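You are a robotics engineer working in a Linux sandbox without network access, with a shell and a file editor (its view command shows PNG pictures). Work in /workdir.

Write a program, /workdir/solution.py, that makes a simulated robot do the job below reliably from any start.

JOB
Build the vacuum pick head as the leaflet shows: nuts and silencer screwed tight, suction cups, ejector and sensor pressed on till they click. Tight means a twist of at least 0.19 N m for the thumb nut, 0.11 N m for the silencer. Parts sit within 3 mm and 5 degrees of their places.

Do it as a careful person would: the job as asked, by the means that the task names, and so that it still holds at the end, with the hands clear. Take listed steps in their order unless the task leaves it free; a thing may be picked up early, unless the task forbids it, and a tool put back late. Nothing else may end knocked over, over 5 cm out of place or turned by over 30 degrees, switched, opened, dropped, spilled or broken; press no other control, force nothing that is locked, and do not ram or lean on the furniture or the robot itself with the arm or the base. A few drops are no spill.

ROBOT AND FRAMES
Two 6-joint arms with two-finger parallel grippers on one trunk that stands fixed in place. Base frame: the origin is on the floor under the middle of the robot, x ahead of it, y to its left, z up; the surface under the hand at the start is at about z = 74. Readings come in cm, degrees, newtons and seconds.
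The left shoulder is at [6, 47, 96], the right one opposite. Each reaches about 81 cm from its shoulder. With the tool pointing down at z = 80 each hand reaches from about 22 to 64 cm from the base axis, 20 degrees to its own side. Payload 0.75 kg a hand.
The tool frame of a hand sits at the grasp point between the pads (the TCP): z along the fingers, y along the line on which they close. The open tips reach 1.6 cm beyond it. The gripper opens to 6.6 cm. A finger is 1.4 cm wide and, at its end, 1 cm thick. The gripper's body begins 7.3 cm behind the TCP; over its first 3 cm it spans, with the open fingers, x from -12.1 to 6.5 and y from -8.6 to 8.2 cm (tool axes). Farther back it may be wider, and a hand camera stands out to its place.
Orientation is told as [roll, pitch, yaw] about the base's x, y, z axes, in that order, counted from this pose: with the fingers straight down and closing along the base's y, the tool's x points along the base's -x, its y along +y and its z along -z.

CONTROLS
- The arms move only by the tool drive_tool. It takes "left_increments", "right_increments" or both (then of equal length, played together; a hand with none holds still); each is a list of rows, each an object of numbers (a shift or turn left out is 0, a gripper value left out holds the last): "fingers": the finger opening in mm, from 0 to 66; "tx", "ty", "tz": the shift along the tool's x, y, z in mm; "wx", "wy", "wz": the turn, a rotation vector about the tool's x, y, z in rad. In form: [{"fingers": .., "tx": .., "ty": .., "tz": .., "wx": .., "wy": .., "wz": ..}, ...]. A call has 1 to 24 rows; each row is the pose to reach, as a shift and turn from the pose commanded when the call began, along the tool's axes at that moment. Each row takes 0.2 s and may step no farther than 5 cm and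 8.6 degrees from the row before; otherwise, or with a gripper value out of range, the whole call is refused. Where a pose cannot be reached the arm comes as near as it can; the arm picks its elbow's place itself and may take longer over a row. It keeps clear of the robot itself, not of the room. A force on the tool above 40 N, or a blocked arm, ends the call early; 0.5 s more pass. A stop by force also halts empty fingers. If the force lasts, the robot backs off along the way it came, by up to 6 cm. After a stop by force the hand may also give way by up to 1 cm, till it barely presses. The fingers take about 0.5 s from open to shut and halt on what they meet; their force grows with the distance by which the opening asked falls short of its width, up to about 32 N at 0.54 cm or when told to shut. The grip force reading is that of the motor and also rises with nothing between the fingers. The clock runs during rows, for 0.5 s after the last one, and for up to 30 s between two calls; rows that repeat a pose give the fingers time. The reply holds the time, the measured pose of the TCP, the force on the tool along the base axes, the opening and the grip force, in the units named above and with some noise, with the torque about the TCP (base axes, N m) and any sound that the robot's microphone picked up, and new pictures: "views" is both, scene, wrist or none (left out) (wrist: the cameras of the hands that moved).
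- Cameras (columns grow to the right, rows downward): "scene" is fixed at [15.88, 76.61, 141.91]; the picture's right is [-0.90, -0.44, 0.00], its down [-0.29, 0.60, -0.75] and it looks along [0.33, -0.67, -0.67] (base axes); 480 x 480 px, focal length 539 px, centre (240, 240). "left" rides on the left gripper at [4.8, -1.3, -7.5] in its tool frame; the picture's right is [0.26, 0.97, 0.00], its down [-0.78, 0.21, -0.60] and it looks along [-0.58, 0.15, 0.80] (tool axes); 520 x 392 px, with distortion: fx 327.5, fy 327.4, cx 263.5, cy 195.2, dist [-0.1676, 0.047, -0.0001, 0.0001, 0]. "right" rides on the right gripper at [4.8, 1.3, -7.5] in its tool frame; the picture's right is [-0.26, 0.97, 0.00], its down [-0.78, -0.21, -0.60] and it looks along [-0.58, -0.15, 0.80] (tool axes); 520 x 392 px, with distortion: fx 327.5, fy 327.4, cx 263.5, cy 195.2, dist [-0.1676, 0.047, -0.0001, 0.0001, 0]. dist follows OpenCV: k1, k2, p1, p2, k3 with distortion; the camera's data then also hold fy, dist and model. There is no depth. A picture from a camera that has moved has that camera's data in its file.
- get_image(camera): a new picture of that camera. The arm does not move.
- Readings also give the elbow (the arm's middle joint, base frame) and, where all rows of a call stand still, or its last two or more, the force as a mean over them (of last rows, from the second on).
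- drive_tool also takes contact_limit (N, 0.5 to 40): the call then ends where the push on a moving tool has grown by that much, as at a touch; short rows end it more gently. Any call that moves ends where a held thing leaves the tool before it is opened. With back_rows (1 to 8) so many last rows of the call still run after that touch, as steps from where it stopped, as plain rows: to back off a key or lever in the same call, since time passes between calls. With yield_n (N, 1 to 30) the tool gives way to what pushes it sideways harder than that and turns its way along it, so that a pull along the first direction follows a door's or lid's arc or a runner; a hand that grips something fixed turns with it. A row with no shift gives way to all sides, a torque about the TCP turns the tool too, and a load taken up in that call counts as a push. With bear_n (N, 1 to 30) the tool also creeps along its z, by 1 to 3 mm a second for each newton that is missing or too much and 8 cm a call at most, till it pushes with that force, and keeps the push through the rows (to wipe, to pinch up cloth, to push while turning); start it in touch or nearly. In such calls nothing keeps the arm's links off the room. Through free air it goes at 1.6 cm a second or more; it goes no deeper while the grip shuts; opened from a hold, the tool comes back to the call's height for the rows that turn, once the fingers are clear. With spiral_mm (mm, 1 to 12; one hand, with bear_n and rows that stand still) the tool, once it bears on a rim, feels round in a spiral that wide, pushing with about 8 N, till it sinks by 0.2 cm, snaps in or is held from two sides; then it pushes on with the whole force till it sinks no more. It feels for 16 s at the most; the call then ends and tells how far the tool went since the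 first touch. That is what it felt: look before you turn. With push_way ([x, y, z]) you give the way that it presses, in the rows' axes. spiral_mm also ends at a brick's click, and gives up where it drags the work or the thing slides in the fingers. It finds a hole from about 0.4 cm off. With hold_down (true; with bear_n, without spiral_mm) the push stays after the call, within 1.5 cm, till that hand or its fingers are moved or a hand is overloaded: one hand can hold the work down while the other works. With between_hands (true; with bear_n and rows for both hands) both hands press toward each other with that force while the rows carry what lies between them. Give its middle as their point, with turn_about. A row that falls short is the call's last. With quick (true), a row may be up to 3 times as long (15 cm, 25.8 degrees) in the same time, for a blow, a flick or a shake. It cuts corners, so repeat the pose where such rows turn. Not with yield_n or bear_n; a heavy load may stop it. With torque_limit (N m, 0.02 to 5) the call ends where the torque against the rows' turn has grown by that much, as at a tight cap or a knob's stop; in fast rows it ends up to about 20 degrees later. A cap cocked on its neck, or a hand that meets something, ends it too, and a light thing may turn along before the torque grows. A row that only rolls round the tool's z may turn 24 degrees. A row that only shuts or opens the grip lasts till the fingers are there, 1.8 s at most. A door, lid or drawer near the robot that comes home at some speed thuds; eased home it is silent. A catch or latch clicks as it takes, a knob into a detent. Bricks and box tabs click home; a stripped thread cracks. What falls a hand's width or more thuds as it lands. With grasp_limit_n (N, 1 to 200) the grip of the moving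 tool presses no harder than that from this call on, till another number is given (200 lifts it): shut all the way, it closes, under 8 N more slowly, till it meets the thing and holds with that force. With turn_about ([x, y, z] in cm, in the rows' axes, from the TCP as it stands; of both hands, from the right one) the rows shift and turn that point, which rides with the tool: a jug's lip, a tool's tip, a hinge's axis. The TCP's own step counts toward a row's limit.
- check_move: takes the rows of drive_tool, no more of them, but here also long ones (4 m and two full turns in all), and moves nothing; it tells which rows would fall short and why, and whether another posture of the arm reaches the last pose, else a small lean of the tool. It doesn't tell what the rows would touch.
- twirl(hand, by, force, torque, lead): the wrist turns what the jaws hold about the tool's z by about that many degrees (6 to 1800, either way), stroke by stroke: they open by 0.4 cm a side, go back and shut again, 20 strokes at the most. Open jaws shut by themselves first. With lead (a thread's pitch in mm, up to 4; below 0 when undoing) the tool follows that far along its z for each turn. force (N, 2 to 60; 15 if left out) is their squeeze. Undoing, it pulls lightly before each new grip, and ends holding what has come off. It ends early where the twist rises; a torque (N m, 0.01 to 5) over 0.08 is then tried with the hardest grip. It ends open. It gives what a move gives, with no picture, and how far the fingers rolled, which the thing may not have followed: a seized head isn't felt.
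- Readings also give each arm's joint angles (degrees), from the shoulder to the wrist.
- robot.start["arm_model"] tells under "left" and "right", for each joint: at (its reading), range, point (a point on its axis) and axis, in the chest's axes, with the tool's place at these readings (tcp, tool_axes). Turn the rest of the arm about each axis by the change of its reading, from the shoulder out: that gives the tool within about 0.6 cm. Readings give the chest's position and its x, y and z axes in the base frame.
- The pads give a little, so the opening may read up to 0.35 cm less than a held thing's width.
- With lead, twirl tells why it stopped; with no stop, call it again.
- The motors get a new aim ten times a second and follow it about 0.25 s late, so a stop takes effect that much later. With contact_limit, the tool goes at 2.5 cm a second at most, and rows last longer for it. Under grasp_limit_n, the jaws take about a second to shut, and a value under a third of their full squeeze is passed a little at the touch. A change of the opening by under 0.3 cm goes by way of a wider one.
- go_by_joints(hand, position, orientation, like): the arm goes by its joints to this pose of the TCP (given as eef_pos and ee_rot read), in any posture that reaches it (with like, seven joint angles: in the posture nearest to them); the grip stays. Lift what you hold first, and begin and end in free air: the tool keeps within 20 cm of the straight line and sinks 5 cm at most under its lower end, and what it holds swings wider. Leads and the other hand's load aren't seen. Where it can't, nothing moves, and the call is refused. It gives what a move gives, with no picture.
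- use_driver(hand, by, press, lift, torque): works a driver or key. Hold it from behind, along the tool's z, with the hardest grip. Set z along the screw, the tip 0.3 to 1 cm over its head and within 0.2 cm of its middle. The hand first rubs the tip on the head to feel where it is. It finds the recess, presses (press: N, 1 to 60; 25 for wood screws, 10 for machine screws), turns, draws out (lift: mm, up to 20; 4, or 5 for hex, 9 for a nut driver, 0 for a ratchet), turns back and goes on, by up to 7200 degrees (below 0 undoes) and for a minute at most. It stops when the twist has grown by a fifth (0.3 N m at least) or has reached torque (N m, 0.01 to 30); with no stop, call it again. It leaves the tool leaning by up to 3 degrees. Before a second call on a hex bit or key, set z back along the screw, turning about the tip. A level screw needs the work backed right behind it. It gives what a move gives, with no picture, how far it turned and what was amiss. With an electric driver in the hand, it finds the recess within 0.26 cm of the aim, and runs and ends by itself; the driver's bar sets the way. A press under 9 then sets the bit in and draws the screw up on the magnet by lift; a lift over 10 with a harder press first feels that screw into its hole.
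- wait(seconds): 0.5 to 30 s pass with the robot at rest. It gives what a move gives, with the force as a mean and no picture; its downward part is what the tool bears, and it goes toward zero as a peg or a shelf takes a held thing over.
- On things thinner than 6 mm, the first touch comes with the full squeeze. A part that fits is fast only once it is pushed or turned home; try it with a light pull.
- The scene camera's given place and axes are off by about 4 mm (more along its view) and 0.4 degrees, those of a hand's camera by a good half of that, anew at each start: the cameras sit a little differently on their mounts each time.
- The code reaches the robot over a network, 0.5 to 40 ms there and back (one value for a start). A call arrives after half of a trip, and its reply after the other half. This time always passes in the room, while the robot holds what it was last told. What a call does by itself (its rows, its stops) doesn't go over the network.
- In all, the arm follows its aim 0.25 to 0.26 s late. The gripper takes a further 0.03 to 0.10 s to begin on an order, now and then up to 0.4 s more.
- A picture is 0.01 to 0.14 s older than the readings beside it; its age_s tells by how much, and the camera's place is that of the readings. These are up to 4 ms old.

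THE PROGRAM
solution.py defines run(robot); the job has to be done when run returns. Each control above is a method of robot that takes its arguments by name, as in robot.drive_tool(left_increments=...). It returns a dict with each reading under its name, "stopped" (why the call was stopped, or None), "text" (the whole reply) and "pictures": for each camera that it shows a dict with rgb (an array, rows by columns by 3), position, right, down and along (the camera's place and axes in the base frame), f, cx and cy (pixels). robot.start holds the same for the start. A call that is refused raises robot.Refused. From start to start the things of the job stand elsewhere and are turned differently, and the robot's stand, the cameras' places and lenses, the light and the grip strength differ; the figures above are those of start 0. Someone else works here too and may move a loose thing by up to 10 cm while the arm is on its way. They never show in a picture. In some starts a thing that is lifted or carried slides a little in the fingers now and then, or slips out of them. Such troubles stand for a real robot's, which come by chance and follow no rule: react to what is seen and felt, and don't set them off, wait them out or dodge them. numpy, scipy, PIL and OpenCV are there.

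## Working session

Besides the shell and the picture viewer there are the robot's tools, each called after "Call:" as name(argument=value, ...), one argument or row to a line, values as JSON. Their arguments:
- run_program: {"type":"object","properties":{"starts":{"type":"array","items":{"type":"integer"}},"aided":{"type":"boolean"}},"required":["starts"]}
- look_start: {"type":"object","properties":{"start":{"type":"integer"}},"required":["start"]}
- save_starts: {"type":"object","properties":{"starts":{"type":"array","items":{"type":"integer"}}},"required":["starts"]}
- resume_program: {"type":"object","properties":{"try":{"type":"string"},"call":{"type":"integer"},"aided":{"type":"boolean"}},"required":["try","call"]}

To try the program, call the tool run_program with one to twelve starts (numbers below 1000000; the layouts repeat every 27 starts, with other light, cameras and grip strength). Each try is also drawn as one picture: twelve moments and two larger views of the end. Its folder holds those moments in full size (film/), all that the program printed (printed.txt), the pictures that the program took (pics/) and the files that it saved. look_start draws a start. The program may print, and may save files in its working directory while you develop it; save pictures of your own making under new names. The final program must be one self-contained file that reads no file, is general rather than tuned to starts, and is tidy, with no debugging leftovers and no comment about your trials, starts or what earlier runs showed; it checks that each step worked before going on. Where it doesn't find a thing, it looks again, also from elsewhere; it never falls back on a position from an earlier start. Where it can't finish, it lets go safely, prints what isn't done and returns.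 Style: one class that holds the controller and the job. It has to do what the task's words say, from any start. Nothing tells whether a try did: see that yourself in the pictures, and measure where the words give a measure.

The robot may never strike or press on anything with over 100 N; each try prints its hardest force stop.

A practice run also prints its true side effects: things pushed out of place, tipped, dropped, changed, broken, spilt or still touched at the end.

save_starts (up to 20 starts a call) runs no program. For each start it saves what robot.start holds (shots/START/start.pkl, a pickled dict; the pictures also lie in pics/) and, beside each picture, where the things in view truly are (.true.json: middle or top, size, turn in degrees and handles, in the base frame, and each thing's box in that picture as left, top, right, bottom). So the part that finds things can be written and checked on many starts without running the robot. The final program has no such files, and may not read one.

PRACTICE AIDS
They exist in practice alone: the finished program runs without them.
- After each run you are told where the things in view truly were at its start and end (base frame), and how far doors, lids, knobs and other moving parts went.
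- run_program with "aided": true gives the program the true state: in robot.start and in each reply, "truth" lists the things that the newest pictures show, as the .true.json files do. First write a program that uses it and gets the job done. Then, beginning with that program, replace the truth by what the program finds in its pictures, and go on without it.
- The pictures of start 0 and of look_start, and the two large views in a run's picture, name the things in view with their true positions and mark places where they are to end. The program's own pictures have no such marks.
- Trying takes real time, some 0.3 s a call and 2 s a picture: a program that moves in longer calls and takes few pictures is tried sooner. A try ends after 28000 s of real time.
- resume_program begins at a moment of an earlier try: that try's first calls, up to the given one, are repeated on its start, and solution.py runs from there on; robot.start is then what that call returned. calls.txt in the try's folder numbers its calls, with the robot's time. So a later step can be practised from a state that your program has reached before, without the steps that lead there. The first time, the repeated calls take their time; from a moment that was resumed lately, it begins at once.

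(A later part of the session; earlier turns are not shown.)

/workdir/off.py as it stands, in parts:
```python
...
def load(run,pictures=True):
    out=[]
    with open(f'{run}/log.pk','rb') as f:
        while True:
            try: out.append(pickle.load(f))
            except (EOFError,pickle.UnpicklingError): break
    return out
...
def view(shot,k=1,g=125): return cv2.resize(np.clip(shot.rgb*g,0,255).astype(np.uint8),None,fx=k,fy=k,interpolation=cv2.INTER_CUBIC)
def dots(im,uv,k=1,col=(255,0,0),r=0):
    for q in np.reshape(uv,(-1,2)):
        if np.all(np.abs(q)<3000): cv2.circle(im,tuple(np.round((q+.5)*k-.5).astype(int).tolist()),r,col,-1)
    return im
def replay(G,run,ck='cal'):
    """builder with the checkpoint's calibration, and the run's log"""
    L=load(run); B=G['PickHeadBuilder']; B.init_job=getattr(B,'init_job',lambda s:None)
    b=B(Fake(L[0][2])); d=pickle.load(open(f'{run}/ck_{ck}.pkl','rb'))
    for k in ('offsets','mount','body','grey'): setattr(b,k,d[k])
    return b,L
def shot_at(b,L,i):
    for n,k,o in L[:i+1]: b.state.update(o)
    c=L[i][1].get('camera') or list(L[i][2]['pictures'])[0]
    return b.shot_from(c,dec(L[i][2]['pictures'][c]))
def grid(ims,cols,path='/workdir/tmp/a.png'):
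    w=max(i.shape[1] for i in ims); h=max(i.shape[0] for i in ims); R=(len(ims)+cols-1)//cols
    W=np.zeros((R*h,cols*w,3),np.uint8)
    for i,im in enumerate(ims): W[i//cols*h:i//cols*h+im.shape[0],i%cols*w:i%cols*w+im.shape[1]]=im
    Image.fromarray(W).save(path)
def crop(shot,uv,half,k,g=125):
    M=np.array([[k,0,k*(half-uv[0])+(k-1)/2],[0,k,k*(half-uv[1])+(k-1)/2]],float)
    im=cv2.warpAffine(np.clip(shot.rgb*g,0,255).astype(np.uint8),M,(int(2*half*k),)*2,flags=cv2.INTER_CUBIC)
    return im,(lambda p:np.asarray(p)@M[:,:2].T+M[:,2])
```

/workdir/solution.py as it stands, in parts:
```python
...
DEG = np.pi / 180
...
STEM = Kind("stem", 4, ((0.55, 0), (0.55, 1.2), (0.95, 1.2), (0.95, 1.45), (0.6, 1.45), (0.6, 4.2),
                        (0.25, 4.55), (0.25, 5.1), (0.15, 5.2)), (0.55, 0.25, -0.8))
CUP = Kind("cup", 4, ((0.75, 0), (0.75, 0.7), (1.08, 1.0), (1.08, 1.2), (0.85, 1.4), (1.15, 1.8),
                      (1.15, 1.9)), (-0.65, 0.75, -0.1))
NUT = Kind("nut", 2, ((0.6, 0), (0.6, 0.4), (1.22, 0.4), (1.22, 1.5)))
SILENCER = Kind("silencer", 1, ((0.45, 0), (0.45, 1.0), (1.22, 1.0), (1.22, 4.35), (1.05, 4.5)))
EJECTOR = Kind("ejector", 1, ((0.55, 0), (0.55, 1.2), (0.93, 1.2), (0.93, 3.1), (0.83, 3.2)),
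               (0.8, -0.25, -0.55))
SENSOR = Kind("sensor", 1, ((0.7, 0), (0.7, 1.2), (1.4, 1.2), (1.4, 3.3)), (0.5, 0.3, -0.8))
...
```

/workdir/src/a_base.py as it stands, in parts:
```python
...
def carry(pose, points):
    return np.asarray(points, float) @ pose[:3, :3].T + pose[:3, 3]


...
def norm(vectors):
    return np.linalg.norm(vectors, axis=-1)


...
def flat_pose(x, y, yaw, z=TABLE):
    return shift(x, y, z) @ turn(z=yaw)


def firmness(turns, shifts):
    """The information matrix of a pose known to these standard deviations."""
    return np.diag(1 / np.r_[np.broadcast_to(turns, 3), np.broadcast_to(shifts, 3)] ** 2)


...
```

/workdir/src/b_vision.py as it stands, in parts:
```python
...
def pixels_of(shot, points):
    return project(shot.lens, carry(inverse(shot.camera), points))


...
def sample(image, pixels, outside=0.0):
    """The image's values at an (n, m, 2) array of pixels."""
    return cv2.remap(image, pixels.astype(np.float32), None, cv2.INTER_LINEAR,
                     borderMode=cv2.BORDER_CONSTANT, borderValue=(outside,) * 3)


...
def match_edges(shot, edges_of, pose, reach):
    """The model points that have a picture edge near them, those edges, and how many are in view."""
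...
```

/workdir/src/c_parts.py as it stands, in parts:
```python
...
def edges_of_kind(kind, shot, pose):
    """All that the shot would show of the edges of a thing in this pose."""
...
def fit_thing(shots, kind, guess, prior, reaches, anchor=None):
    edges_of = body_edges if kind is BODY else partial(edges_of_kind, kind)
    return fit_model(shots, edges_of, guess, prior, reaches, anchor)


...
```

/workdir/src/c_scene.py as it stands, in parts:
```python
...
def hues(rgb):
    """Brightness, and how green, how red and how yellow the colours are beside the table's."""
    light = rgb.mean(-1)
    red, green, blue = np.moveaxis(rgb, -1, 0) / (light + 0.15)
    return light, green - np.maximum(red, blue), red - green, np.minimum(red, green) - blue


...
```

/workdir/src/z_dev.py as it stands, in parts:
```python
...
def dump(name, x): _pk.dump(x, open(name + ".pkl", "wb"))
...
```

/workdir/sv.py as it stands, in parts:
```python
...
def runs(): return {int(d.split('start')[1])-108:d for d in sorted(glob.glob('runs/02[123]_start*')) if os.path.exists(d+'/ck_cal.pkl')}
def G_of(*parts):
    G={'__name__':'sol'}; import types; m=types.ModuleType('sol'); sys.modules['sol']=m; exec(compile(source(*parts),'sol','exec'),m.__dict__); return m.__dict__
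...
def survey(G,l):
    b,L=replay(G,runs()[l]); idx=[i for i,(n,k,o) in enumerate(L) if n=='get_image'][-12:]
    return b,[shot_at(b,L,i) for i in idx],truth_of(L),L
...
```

```bash
cd /workdir && cat off.py sv.py t9.py t6.py pics.py last.sh; nproc; free -g; python3 -c "import sys,cv2,numpy,scipy;print(sys.version,cv2.__version__,numpy.__version__,scipy.__version__)"; ls runs | head -60; cat shots/0/pics/*scene*.true.json | head -c 2500
```

```text
"""offline helpers: replay of logged runs"""
import os; os.environ['OMP_NUM_THREADS']='1'; os.environ['OPENBLAS_NUM_THREADS']='1'
import pickle, glob, sys, time, json
import numpy as np, cv2
from PIL import Image, ImageDraw
from show import sheet
np.set_printoptions(linewidth=200,suppress=True,precision=2)
def source(*parts): return ''.join(open(f'/workdir/src/{p}.py').read() for p in parts)
def load(run,pictures=True):
    out=[]
    with open(f'{run}/log.pk','rb') as f:
        while True:
            try: out.append(pickle.load(f))
            except (EOFError,pickle.UnpicklingError): break
    return out
def dec(p): return {**p,'rgb':cv2.imdecode(p['rgb'],1)} if p['rgb'].ndim<3 else p
class Fake:
    class Refused(Exception): pass
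    def __init__(s,start): s.start={**start,'pictures':{c:dec(p) for c,p in start['pictures'].items()}}
def view(shot,k=1,g=125): return cv2.resize(np.clip(shot.rgb*g,0,255).astype(np.uint8),None,fx=k,fy=k,interpolation=cv2.INTER_CUBIC)
def dots(im,uv,k=1,col=(255,0,0),r=0):
    for q in np.reshape(uv,(-1,2)):
        if np.all(np.abs(q)<3000): cv2.circle(im,tuple(np.round((q+.5)*k-.5).astype(int).tolist()),r,col,-1)
    return im
def replay(G,run,ck='cal'):
    """builder with the checkpoint's calibration, and the run's log"""
    L=load(run); B=G['PickHeadBuilder']; B.init_job=getattr(B,'init_job',lambda s:None)
    b=B(Fake(L[0][2])); d=pickle.load(open(f'{run}/ck_{ck}.pkl','rb'))
    for k in ('offsets','mount','body','grey'): setattr(b,k,d[k])
    return b,L
def shot_at(b,L,i):
    for n,k,o in L[:i+1]: b.state.update(o)
    c=L[i][1].get('camera') or list(L[i][2]['pictures'])[0]
    return b.shot_from(c,dec(L[i][2]['pictures'][c]))
def grid(ims,cols,path='/workdir/tmp/a.png'):
    w=max(i.shape[1] for i in ims); h=max(i.shape[0] for i in ims); R=(len(ims)+cols-1)//cols
    W=np.zeros((R*h,cols*w,3),np.uint8)
    for i,im in enumerate(ims): W[i//cols*h:i//cols*h+im.shape[0],i%cols*w:i%cols*w+im.shape[1]]=im
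    Image.fromarray(W).save(path)
def crop(shot,uv,half,k,g=125):
    M=np.array([[k,0,k*(half-uv[0])+(k-1)/2],[0,k,k*(half-uv[1])+(k-1)/2]],float)
    im=cv2.warpAffine(np.clip(shot.rgb*g,0,255).astype(np.uint8),M,(int(2*half*k),)*2,flags=cv2.INTER_CUBIC)
    return im,(lambda p:np.asarray(p)@M[:,:2].T+M[:,2])
from off import *
def runs(): return {int(d.split('start')[1])-108:d for d in sorted(glob.glob('runs/02[123]_start*')) if os.path.exists(d+'/ck_cal.pkl')}
def G_of(*parts):
    G={'__name__':'sol'}; import types; m=types.ModuleType('sol'); sys.modules['sol']=m; exec(compile(source(*parts),'sol','exec'),m.__dict__); return m.__dict__
def truth_of(L):
    T={}
    for n,k,o in L:
        for t in o.get('truth') or []: T[(t['name'],tuple(t['centre']))]=t
    return list(T.values())
def survey(G,l):
    b,L=replay(G,runs()[l]); idx=[i for i,(n,k,o) in enumerate(L) if n=='get_image'][-12:]
    return b,[shot_at(b,L,i) for i in idx],truth_of(L),L
if __name__=='__main__':
    G=G_of('a_base','b_vision','c_parts','d_ctrl'); ims=[]
    for l in map(int,sys.argv[1:]):
        b,S,T,L=survey(G,l); lo,hi,st=np.array([12,-66]),np.array([88,66]),.125
        x,y=np.meshgrid(np.arange(lo[0],hi[0],st),np.arange(lo[1],hi[1],st),indexing='ij'); best=np.full(x.shape,1e9); M=np.zeros(x.shape+(3,),np.float32)
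        for s in S:
            rgb,k=G['top_view'](s,lo,hi,74.3,st); d=np.hypot(x-s.camera[0,3],y-s.camera[1,3])+1e10*~k; m=d<best; M[m]=rgb[m]; best[m]=d[m]
        ims.append(np.clip(M[::-1,::-1]*125,0,255).astype(np.uint8))
    grid(ims,1)
from sv import *
G=G_of('a_base','b_vision','c_parts','c_scene','d_ctrl'); globals().update({k:v for k,v in G.items() if k[0]!='_'})
NAME={'stem':'brass stem','cup':'suction cup','nut':'thumb nut','silencer':'silencer','ejector':'ejector cartridge','sensor':'vacuum sensor','strip':'retaining strip','leaflet':'pick head leaflet'}
cv2.setNumThreads(1)
def one(l):
    b,S,T,L=survey(G,l); off=b.body[:2,3]-[t for t in T if 'body' in t['name']][0]['centre'][:2]; t0=time.time()
    table=find_table(S); leaf=find_leaflet(S); body=Thing(BODY,b.body); flat=find_flat_things(S,table,[body,leaf]); strip=find_strip(S,table,[body,leaf]); t1=time.time()
    parts=find_parts(S,[body,leaf,strip],flat,table); t2=time.time()
    out=f'L{l} {t1-t0:.0f}+{t2-t1:.0f}s edge {map_points()[...,0][table[:,195]>0].min():.0f} '; used=set(); cnt={}
    N={'stem':4,'cup':4,'nut':2}; lo=1
    for p in [leaf,strip]+flat+parts:
        n=p.kind.name; c=middle_of(p) if p is not leaf else carry(p.pose,(0,9.65,0)); cand=[t for t in T if t['name']==NAME.get(n,n)]
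        cnt[n]=cnt.get(n,0)+1
        if not cand: out+=f'[{n} {p.merit:.2f} no truth] ' if p.merit<.5 else ''; continue
        t=min(cand,key=lambda t:norm(c[:2]-t['centre'][:2])); d=norm(c[:2]-off-t['centre'][:2]); tilt=np.degrees(np.arccos(min(1,p.pose[2,2]))); dy=np.degrees(wrap(bearing(p.pose[:3,0])-t['yaw']*DEG))
        if n in('strip','sensor','strip rest'): dy=(dy+90)%180-90
        if d>2.5 or id(t) in used:
            if p.merit>.3: out+=f'[extra {n} {c[:2].round()} {p.merit:.2f}] '
            continue
        used.add(id(t)); bad=d>1 or abs(tilt-t['tilt'])>12 or (not p.kind.profile and abs(dy)>4 and t['tilt']<40) or p.merit<.45 or (p in parts+[strip] and abs(c[2]-t['centre'][2])>.45)
        if bad: out+=f'[{n} d{d:.1f} dz{c[2]-t["centre"][2]:.1f} tilt{tilt:.0f}/{t["tilt"]} dyaw{dy:.0f} m{p.merit:.2f}] '
    for t in T:
        if id(t) not in used and 'body' not in t['name']: out+=f'[MISS {t["name"]} {t["centre"]}] '
    pickle.dump((table,[(p.kind.name,p.pose,p.merit) for p in [leaf,strip]+flat+parts]),open(f'tmp/scene{l}.pkl','wb'))
    return out
if __name__=='__main__':
    from multiprocessing import Pool
    ls=[int(a) for a in sys.argv[1:]] or list(runs())
    with Pool(2) as P:
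        for o in P.imap(one,ls): print(o,flush=True)
from sv import *
G=G_of('a_base','b_vision','c_parts','d_ctrl'); globals().update({k:v for k,v in G.items() if k[0]!='_'})
K={'stem':STEM,'cup':CUP,'nut':NUT,'sil':SILENCER,'ej':EJECTOR,'sen':SENSOR}
b,L=replay(G,'runs/009_start2'); ims=[]
for k,idx,x,y,z,yaw in [('stem',(119,128),48.1,10.2,74,0),('sil',(102,109),46.2,-18.2,74.6,0),('ej',(72,77),34.1,9.5,74,0),('cup',(80,83),40.2,42.2,74,0),('nut',(89,93),44.1,-34.6,74,0),('sen',(59,68),32.2,-24.8,74,104)]:
    kind=K[k]; s=shot_at(b,L,idx[0]); P=flat_pose(x+.3,y-.1,yaw*DEG,z)
    f=fit_model(s,lambda e:part_edges(kind,e),inverse(s.camera)@P,firmness((.1*DEG,.1*DEG,10*DEG),(1,1,.01)),(12,8,5,3,2,2)); W=s.camera@f.pose
    e=s.camera[:3,3]-W[:3,3]; a=unit(np.cross(UP,e)); st=.0125
    u,v=np.meshgrid(np.arange(-2,2,st),np.arange(5.75,-.75,-st)); pts=W[:3,3]+u[...,None]*a+v[...,None]*UP
    im=np.clip(cv2.remap(s.rgb,pixels_of(s,pts).astype(np.float32),None,cv2.INTER_CUBIC)*140,0,255).astype(np.uint8)
    for zz in np.arange(0,5.6,.5):
        r=int((5.75-zz)/st); cv2.line(im,(0,r),(25 if zz%1 else 45,r),(255,255,0),1); cv2.putText(im,'%.1f'%zz,(0,r-2),0,.35,(255,255,0))
    for rr in (-1.5,-1,-.5,0,.5,1,1.5): cv2.line(im,(int((rr+2)/st),505),(int((rr+2)/st),520),(255,255,0),1)
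    for r,zz in kind.profile:
        for sg in (1,-1): cv2.circle(im,(int((sg*r+2)/st),int((5.75-zz)/st)),2,(255,0,255),-1)
    print(k,np.degrees(np.arctan2(e[2],norm(e[:2]))),norm(e)); ims.append(im)
grid(ims,3)
from off import *
L=load(sys.argv[1]); idx=[int(a) for a in sys.argv[2:]] or [i for i,(n,k,o) in enumerate(L) if o.get('pictures') and i]
ims=[]
for i in idx:
    im=dec(list(L[i][2]['pictures'].values())[0])['rgb'].copy()
    if len(idx)>4: im=cv2.resize(im,None,fx=.62,fy=.62,interpolation=cv2.INTER_AREA)
    cv2.putText(im,str(i),(3,14),0,.5,(255,255,0)); ims.append(im)
grid(ims,4 if len(idx)>4 else 2)
#!/bin/bash
# last.sh [start] [width]
cut -c1-${2:-260} $(ls -d /workdir/runs/*_start${1:-0} | tail -1)/notes.txt | tr -s ' ' | sed 's/-0\. /0 /g; s/ 0\. / 0 /g'
2
               total        used        free      shared  buff/cache   available
Mem:               3           0           3           0           0           3
Swap:              0           0           0
3.13.15 (main, Aug  5 2026, 12:25:43) [GCC 15.3.0] 4.12.0 2.3.5 1.16.1
003_start0
004_start0
005_start1
005_start11
005_start6
006_start0
006_start10
006_start4
007_start0
007_start2
008_start0
009_start0
009_start2
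010_start0
011_start0
012_start0
013_start0
014_start0
015_start0
016_start0
017_start0
018_start0
019_start0
020_start0
021_start108
021_start109
021_start110
021_start111
021_start112
021_start113
021_start114
021_start115
021_start116
022_start117
022_start118
022_start119
022_start120
022_start121
022_start122
022_start123
022_start124
022_start125
023_start126
023_start127
023_start128
023_start129
023_start130
023_start131
023_start132
023_start133
023_start134
{"time_s": 0.0, "things": [{"name": "pick head body", "centre": [42.7, 2.8, 76.4], "size": [29.0, 11.3, 4.8], "yaw": 79.0, "tilt": 0, "foot_top_z": [74.0, 78.8], "box": [217, 177, 350, 288]}, {"name": "brass stem", "centre": [36.3, 45.8, 76.6], "size": [1.9, 1.9, 5.2], "yaw": 57.0, "tilt": 0, "foot_top_z": [74.0, 79.2], "box": [201, 409, 215, 434]}, {"name": "brass stem", "centre": [26.5, 30.7, 76.6], "size": [1.9, 1.9, 5.2], "yaw": -69.0, "tilt": 0, "foot_top_z": [74.0, 79.2], "box": [309, 351, 322, 376]}, {"name": "brass stem", "centre": [56.9, 16.7, 76.6], "size": [1.9, 1.9, 5.2], "yaw": -136.0, "tilt": 0, "foot_top_z": [74.0, 79.2], "box": [181, 232, 192, 255]}, {"name": "brass stem", "centre": [29.0, -0.1, 76.6], "size": [1.9, 1.9, 5.2], "yaw": -88.0, "tilt": 0, "foot_top_z": [74.0, 79.2], "box": [356, 223, 367, 246]}, {"name": "retaining strip", "centre": [52.6, -34.7, 75.6], "size": [27.4, 2.8, 0.8], "yaw": -99.0, "tilt": 0, "foot_top_z": [75.2, 76.0], "box": [274, 107, 330, 153]}, {"name": "thumb nut", "centre": [49.7, -18.2, 74.7], "size": [2.6, 2.4, 1.5], "yaw": -1.0, "tilt": 0, "foot_top_z": [74.0, 75.5], "box": [289, 159, 301, 170]}, {"name": "thumb nut", "centre": [29.1, -34.9, 74.7], "size": [2.6, 2.4, 1.5], "yaw": 150.0, "tilt": 0, "foot_top_z": [74.0, 75.5], "box": [399, 146, 412, 156]}, {"name":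 "silencer", "centre": [70.4, -22.2, 76.2], "size": [2.5, 2.5, 4.5], "yaw": -45.0, "tilt": 0, "foot_top_z": [74.0, 78.5], "box": [216, 119, 227, 139]}, {"name": "ejector cartridge", "centre": [55.1, -5.9, 75.6], "size": [1.9, 1.9, 3.2], "yaw": -42.0, "tilt": 0, "foot_top_z": [74.0, 77.2], "box": [245, 177, 254, 192]}, {"name": "vacuum sensor", "centre": [30.4, -14.1, 75.6], "size": [2.8, 2.2, 3.3], "yaw": 101.0, "tilt": 0, "foot_top_z": [74.0, 77.3], "box": [369, 185, 382, 203]}, {"name": "suction cup", "centre": [61.2, 12.4, 74.9], "size": [2.3, 2.3, 1.9], "yaw": 105.0, "tilt": 0, "foot_top_z": [74.0, 75.9], "box": [173, 222, 185, 236]}, {"name": "suction cup", "centre": [26.7, 22.1, 74.9], "size": [2.3, 2.3, 1.9], "yaw": 22.0, "tilt": 0, "foot_top_z": [74.0, 75.9], "box": [326, 319, 342, 336]}, {"name": "suction cup", "centre": [30.6, 12.4, 74.9], "size": [2.3, 2.3, 1.9], "yaw": 92.0, "tilt": 0, "foot_top_z": [74.0, 75.9], "box": [324, 273, 338, 288]}, {"name": "suction cup", "centre": [36.3, 32.4, 74.9], "size": [2.3, 2.3, 1.9], "yaw": 152.0, "tilt": 0, "foot_top_z": [74.0, 75.9], "box": [243, 344, 259, 362]}, {"name": "fitting stand", "centre": 
```

View /workdir/start0/pics/000_scene.png

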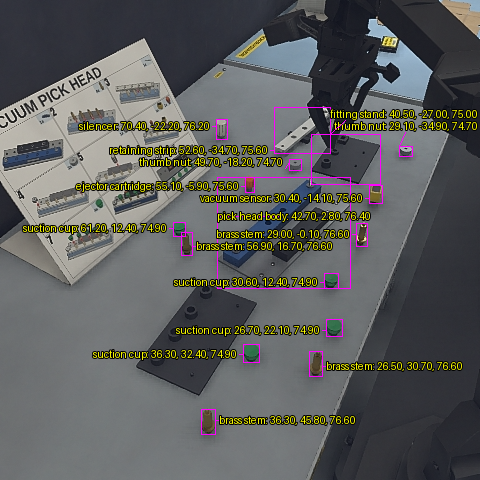

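```bash
cd /workdir && sed -i "s/G_of('a_base','b_vision','c_parts','d_ctrl'); ims/G_of('a_base','b_vision','c_parts','c_scene','d_ctrl'); ims/" sv.py && python3 sv.py 1 5 && cat maps.py
```

```text
from off import *
def things(s):
    T={}
    for f in glob.glob(f'shots/{s}/**/*.true.json',recursive=True):
        d=json.load(open(f)); d=d if isinstance(d,list) else d.get('things',d)
        for t in d: T[(t['name'],tuple(t['centre']))]=t
    return list(T.values())
COL={'brass stem':(200,150,0),'suction cup':(0,170,0),'thumb nut':(90,90,90),'silencer':(255,0,255),'ejector cartridge':(255,90,0),'vacuum sensor':(230,200,0),'pick head body':(0,0,255),'retaining strip':(0,180,200)}
def draw(T,label,k=2.5):
    im=np.full((int(62*k),int(124*k),3),255,np.uint8); P=lambda x,y:(int((62-y)*k),int((80-x)*k))
    for y in (47,-47):
        for r in (58,): cv2.circle(im,P(6,y),int(r*k),(255,170,170),1)
    for t in T:
        c=t['centre']; col=COL.get(t['name'],(150,150,150)); sx,sy=t['size'][:2]
        if max(sx,sy)>6:
            a=np.radians(t['yaw']); R=np.array([[np.cos(a),-np.sin(a)],[np.sin(a),np.cos(a)]])
            cv2.polylines(im,[np.array([P(*(c[:2]+R@(i*sx/2,j*sy/2))) for i,j in((1,1),(1,-1),(-1,-1),(-1,1))])],True,col,1)
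            if 'body' in t['name']: cv2.line(im,P(*(c[:2]+R@(-14,-2.8))),P(*(c[:2]+R@(14,-2.8))),col,3)
        else: cv2.circle(im,P(*c[:2]),3,col,-1)
    cv2.putText(im,label,(2,12),0,.45,(0,0,0)); im[-1]=0; im[:,-1]=0
    return im
if __name__=='__main__': grid([draw(things(s),str(s)) for s in range(27)],4)
```

View /workdir/tmp/a.png

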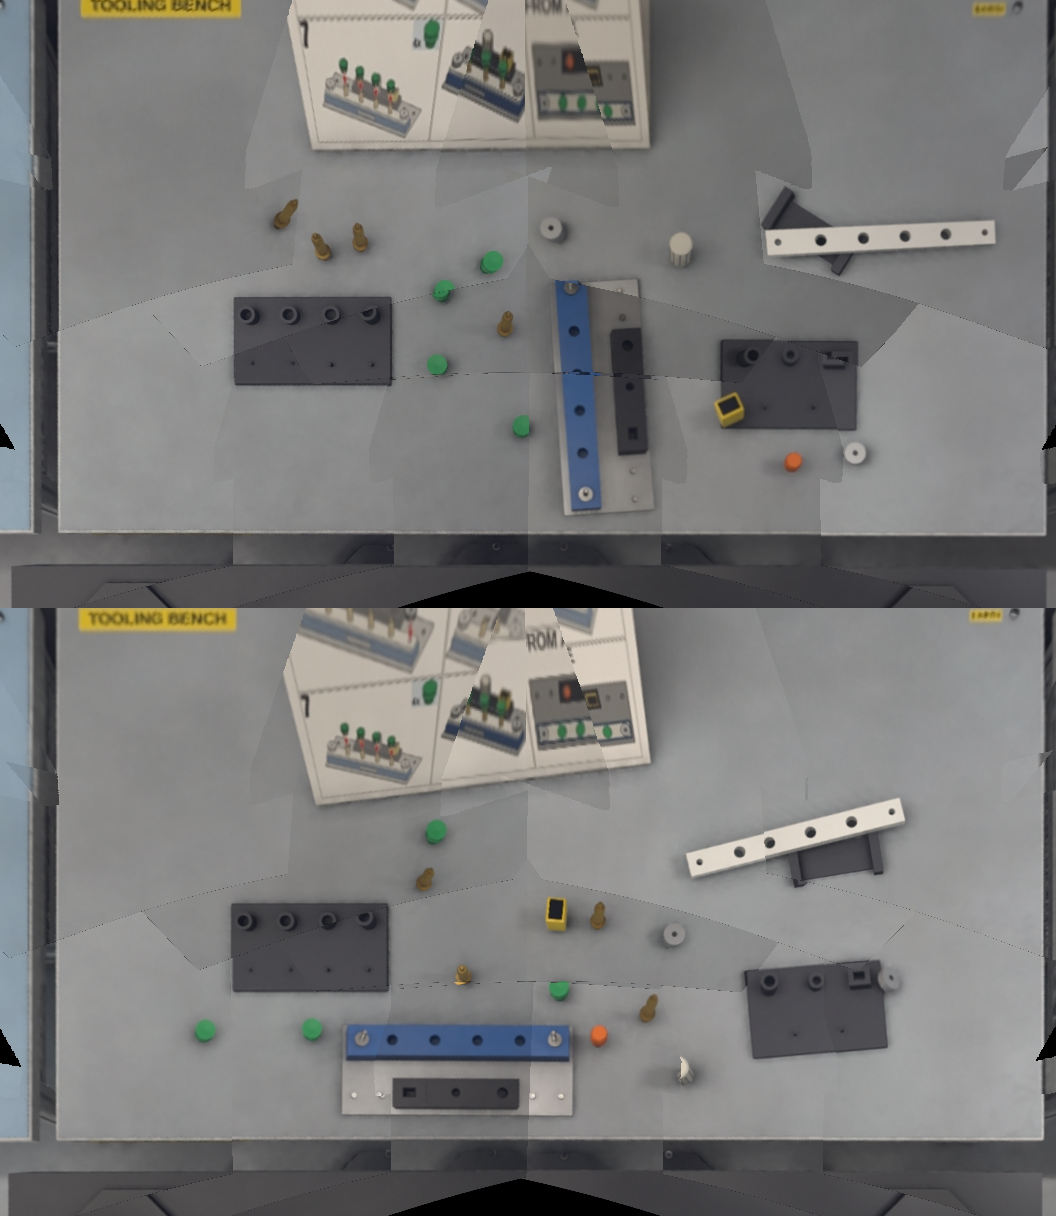

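```bash
cd /workdir && cat > t10.py <<'EOF'
from sv import *
G=G_of('a_base','b_vision','c_parts','c_scene','d_ctrl'); globals().update({k:v for k,v in G.items() if k[0]!='_'})
b,S,T,L=survey(G,int(sys.argv[1])); ims=[]
for s in S: ims.append(cv2.resize(view(s),None,fx=.7,fy=.7,interpolation=cv2.INTER_AREA))
grid(ims,3)
EOF
python3 t10.py 5
```

```text
(no output)
```

View /workdir/tmp/a.png

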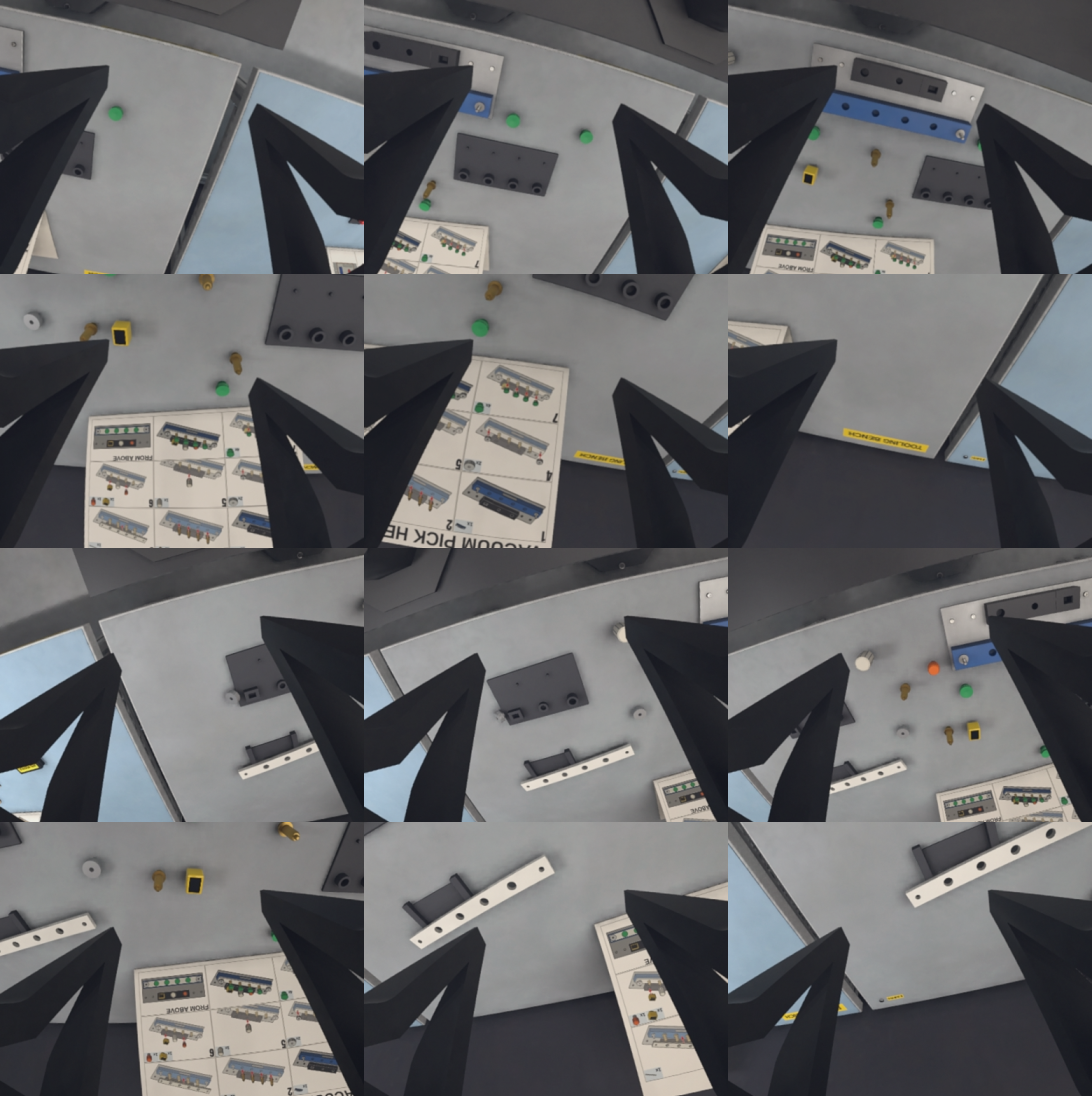

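```bash
cd /workdir && cat > t6.py <<'EOF'
from sv import *
G=G_of('a_base','b_vision','c_parts','c_scene','d_ctrl'); globals().update({k:v for k,v in G.items() if k[0]!='_'})
K={'stem':STEM,'cup':CUP,'nut':NUT,'sil':SILENCER,'ej':EJECTOR,'sen':SENSOR}
b,L=replay(G,'runs/009_start2'); ims=[]
print([i for i,(n,k,o) in enumerate(L) if n=='get_image'])
for k,idx,x,y,z,yaw in [('stem',(119,128),48.1,10.2,74,0),('sil',(102,109),46.2,-18.2,74.6,0),('ej',(72,77),34.1,9.5,74,0),('cup',(80,83),40.2,42.2,74,0),('nut',(89,93),44.1,-34.6,74,0),('sen',(59,68),32.2,-24.8,74,104)]:
    kind=K[k]; S=[shot_at(b,L,i) for i in idx]; P=flat_pose(x+.3,y-.1,yaw*DEG,z)
    for s in S:
        f=fit_thing([s],kind,P,firmness((.1*DEG,.1*DEG,10*DEG),(1,1,.01)),(12,8,5,3,2,2)); W=f.pose
        c=carry(W,(0,0,kind.solids[0].half[2])); d=norm(c-s.camera[:3,3]); half=(kind.solids[0].half[2]+1.2)*327/d
        im,m=crop(s,pixels_of(s,c),half,130/half,140); e=edges_of_kind(kind,s,W)[0]; dots(im,m(pixels_of(s,carry(W,e))),col=(255,0,255))
        ims.append(im[:258,:258]); print(k,round(f.share,2),W[:3,3],round(d,1))
grid(ims,4)
EOF
python3 t6.py
```

```text
[3, 5, 7, 10, 14, 18, 20, 22, 24, 26, 29, 31, 33, 36, 39, 42, 44, 46, 48, 50, 59, 68, 72, 77, 80, 83, 89, 93, 102, 109, 119, 128]
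stem 0.68 [48.74 10.04 73.99] 17.0
stem 0.63 [48.72 10.02 74.  ] 15.1
sil 0.69 [ 46.91 -18.45  74.6 ] 15.1
sil 0.99 [ 46.71 -18.43  74.6 ] 15.3
ej 0.74 [34.68  9.36 74.  ] 15.7
ej 0.58 [34.7   9.41 74.  ] 16.3
cup 0.61 [40.79 42.05 74.  ] 16.3
cup 0.43 [40.89 42.08 74.  ] 16.9
nut 0.78 [ 44.63 -34.78  74.  ] 16.6
nut 0.95 [ 44.54 -34.8   74.  ] 17.3
sen 0.86 [ 32.69 -24.96  74.  ] 15.8
sen 0.83 [ 32.6  -24.95  74.  ] 16.3
```

View /workdir/tmp/a.png

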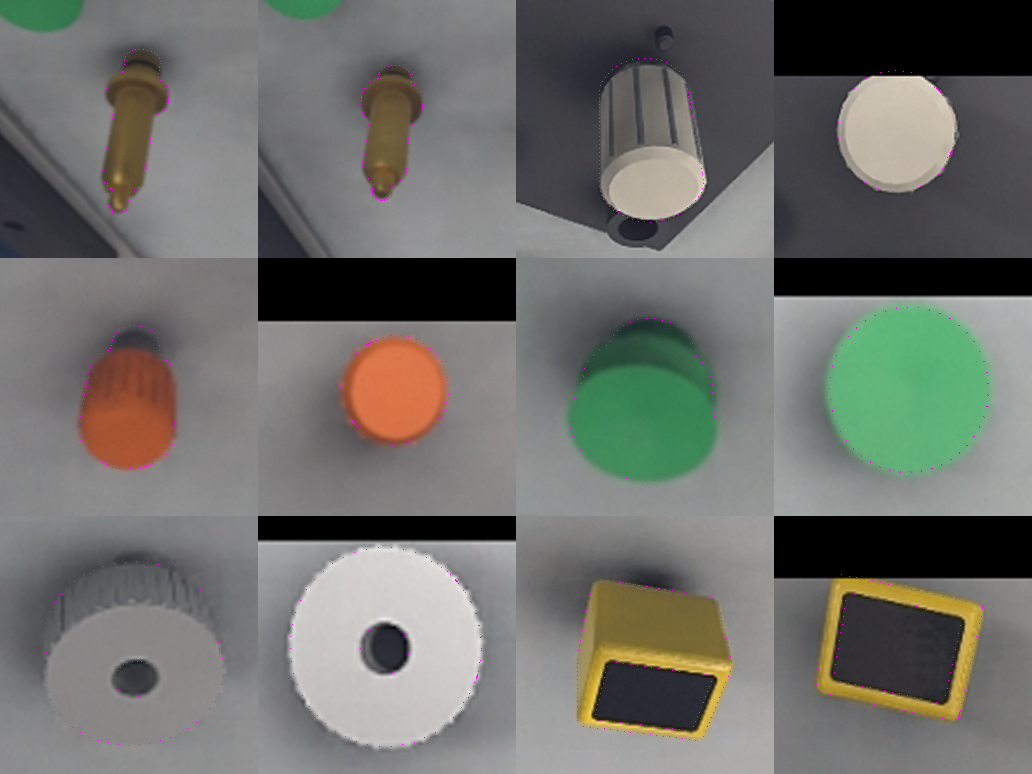

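```bash
cd /workdir && cat > t11.py <<'EOF'
from sv import *
G=G_of('a_base','b_vision','c_parts','c_scene','d_ctrl'); globals().update({k:v for k,v in G.items() if k[0]!='_'})
K={'stem':STEM,'cup':CUP,'nut':NUT,'sil':SILENCER,'ej':EJECTOR,'sen':SENSOR}
b,L=replay(G,'runs/009_start2'); ims=[]
for k,idx,x,y,z,yaw in [('stem',(119,),48.1,10.2,74,0),('ej',(77,),34.1,9.5,74,0),('cup',(80,83),40.2,42.2,74,0)]:
    kind=K[k]; S=[shot_at(b,L,i) for i in idx]; P=flat_pose(x+.3,y-.1,yaw*DEG,z)
    for s in S:
        f=fit_thing([s],kind,P,firmness((.1*DEG,.1*DEG,10*DEG),(1,1,.01)),(12,8,5,3,2,2)); W=f.pose
        p,fo,n,iv=match_edges(s,partial(edges_of_kind,kind),W,4); m=((fo-pixels_of(s,carry(W,p)))*n).sum(1)
        print(k,iv,len(p))
        key=np.round(p[:,2]/.25)*.25
        print('  ',' '.join(f'z{z:.2f}:{m[key==z].mean():.1f}±{m[key==z].std():.1f}({(key==z).sum()})' for z in np.unique(key)))
s=S[1]; c=pixels_of(s,carry(W,(0,0,1.9))).astype(int); print((s.rgb[c[1],c[0]+18:c[0]+34]*100).astype(int).T)
EOF
python3 t11.py
```

```text
stem 133 117
   z0.00:0.3±0.5(16) z0.25:2.3±1.9(3) z0.50:-1.3±0.2(4) z1.25:-0.0±0.5(18) z1.50:1.5±1.6(5) z2.00:0.2±0.1(2) z2.25:0.3±0.0(4) z2.50:0.2±0.1(4) z2.75:0.4±0.0(2) z3.00:0.3±0.1(4) z3.25:0.3±0.1(4) z3.50:0.3±0.1(4) z3.75:0.4±0.0(1) z4.00:0.3±0.1(3) z4.25:-0.9±1.1(12) z4.50:-2.2±1.4(7) z4.75:-1.2±1.0(4) z5.00:-0.0±0.7(11) z5.25:0.3±0.4(9)
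ej 69 69
   z1.25:0.4±0.6(15) z1.50:0.1±0.3(2) z1.75:0.1±0.3(4) z2.00:0.1±0.3(4) z2.25:0.8±1.3(4) z2.50:-0.0±0.3(4) z2.75:-0.2±0.3(2) z3.00:0.8±0.9(34)
cup 77 74
   z0.00:0.3±2.1(13) z1.00:-1.4±0.4(14) z1.25:-1.3±0.2(5) z1.75:-0.7±0.5(12) z2.00:-0.5±0.1(30)
cup 92 92
   z1.75:-0.9±0.1(46) z2.00:-0.7±0.2(46)
[[ 66  65  65  66  66  67  70  75  86  98 107 113 113 114 115 114]
 [128 128 127 128 128 128 128 126 123 121 117 115 114 115 117 116]
 [ 85  85  84  85  85  85  87  90  97 104 110 114 114 115 116 115]]
```

```bash
cd /workdir && cat > t12.py <<'EOF'
from sv import *
G=G_of('a_base','b_vision','c_parts','c_scene','d_ctrl'); globals().update({k:v for k,v in G.items() if k[0]!='_'})
cv2.setNumThreads(1)
D={}
for l in runs():
    b,S,T,L=survey(G,l); off=np.r_[b.body[:2,3]-[t for t in T if 'body' in t['name']][0]['centre'][:2],0]
    D[l]=([s.__dict__ for s in S],T,b.body,off,b.offsets,b.mount,b.shoulder)
    for s in D[l][0]: s['rgb']=s['rgb'].astype(np.float16)
    pickle.dump(D.pop(l),open(f'tmp/sv{l}.pkl','wb'))
EOF
python3 t12.py; cat >> sv.py <<'EOF'
def quick(G,l):
    S,T,body,off,offsets,mount,shoulder=pickle.load(open(f'/workdir/tmp/sv{l}.pkl','rb'))
    return [G['Shot'](**{**s,'rgb':s['rgb'].astype(np.float32)}) for s in S],T,body,off
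EOF
cat > t13.py <<'EOF'
from sv import *
G=G_of('a_base','b_vision','c_parts','c_scene','d_ctrl'); globals().update({k:v for k,v in G.items() if k[0]!='_'})
R={'silencer':[], 'thumb nut':[]}; ims=[]
for l in runs():
    S,T,body,off=quick(G,l)
    for t in T:
        if t['name'] in R:
            c=np.array(t['centre'])+off; c[2]=t['foot_top_z'][1]; n=0
            for s in S:
                p=pixels_of(s,c)
                if sample(s.hidden,pixels_of(s,c+np.array([[1.5,0,0],[-1.5,0,0],[0,1.5,0],[0,-1.5,0]]))[None],1).max()>0: continue
                d=norm(c-s.camera[:3,3]); n+=1
                light,g,r,y=hues(cv2.GaussianBlur(s.rgb,(0,0),.8)); u,v=p.astype(int); w=int(3.5*327/d); k=int(.6*327/d)+1
                bg=np.median(light[max(v-w,0):v+w,max(u-w,0):u+w]); win=np.s_[max(v-k,0):v+k,max(u-k,0):u+k]
                R[t['name']].append((l,d,bg,np.median(light[win]),np.median(y[win]),light[win].min()))
                if n==1 and l%2==0: ims.append(crop(s,p,3*327/d,40/(3*327/d))[0][:79,:79])
            if n==0: print('unseen',l,t['name'],c)
for k,v in R.items():
    v=np.array(v); print(k,len(v)); print(np.percentile(np.c_[v[:,1:],v[:,3]/v[:,2],v[:,5]/v[:,3]],[0,5,25,50,75,95,100],axis=0))
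grid(ims,13)
EOF
python3 t13.py
```

```text
silencer 70
[[28.5   0.45  1.09  0.06  0.66  1.31  0.47]
 [31.15  0.52  1.26  0.07  0.89  1.33  0.69]
 [35.63  0.91  1.34  0.07  1.12  1.36  0.82]
 [39.7   1.01  1.41  0.08  1.25  1.39  0.87]
 [49.96  1.08  1.51  0.08  1.35  1.48  0.94]
 [61.    1.17  1.62  0.09  1.47  2.77  0.98]
 [63.72  1.34  1.8   0.13  1.68  2.92  0.99]]
thumb nut 120
[[31.49  0.49  0.77 -0.02  0.32  0.84  0.29]
 [33.53  0.64  0.84 -0.01  0.42  0.88  0.37]
 [38.86  0.93  0.97 -0.    0.49  0.97  0.45]
 [43.19  1.01  1.05  0.    0.53  1.04  0.51]
 [49.36  1.07  1.15  0.01  0.61  1.11  0.59]
 [57.92  1.19  1.29  0.02  0.7   1.59  0.75]
 [71.15  1.37  1.62  0.03  0.97  2.02  0.86]]
```

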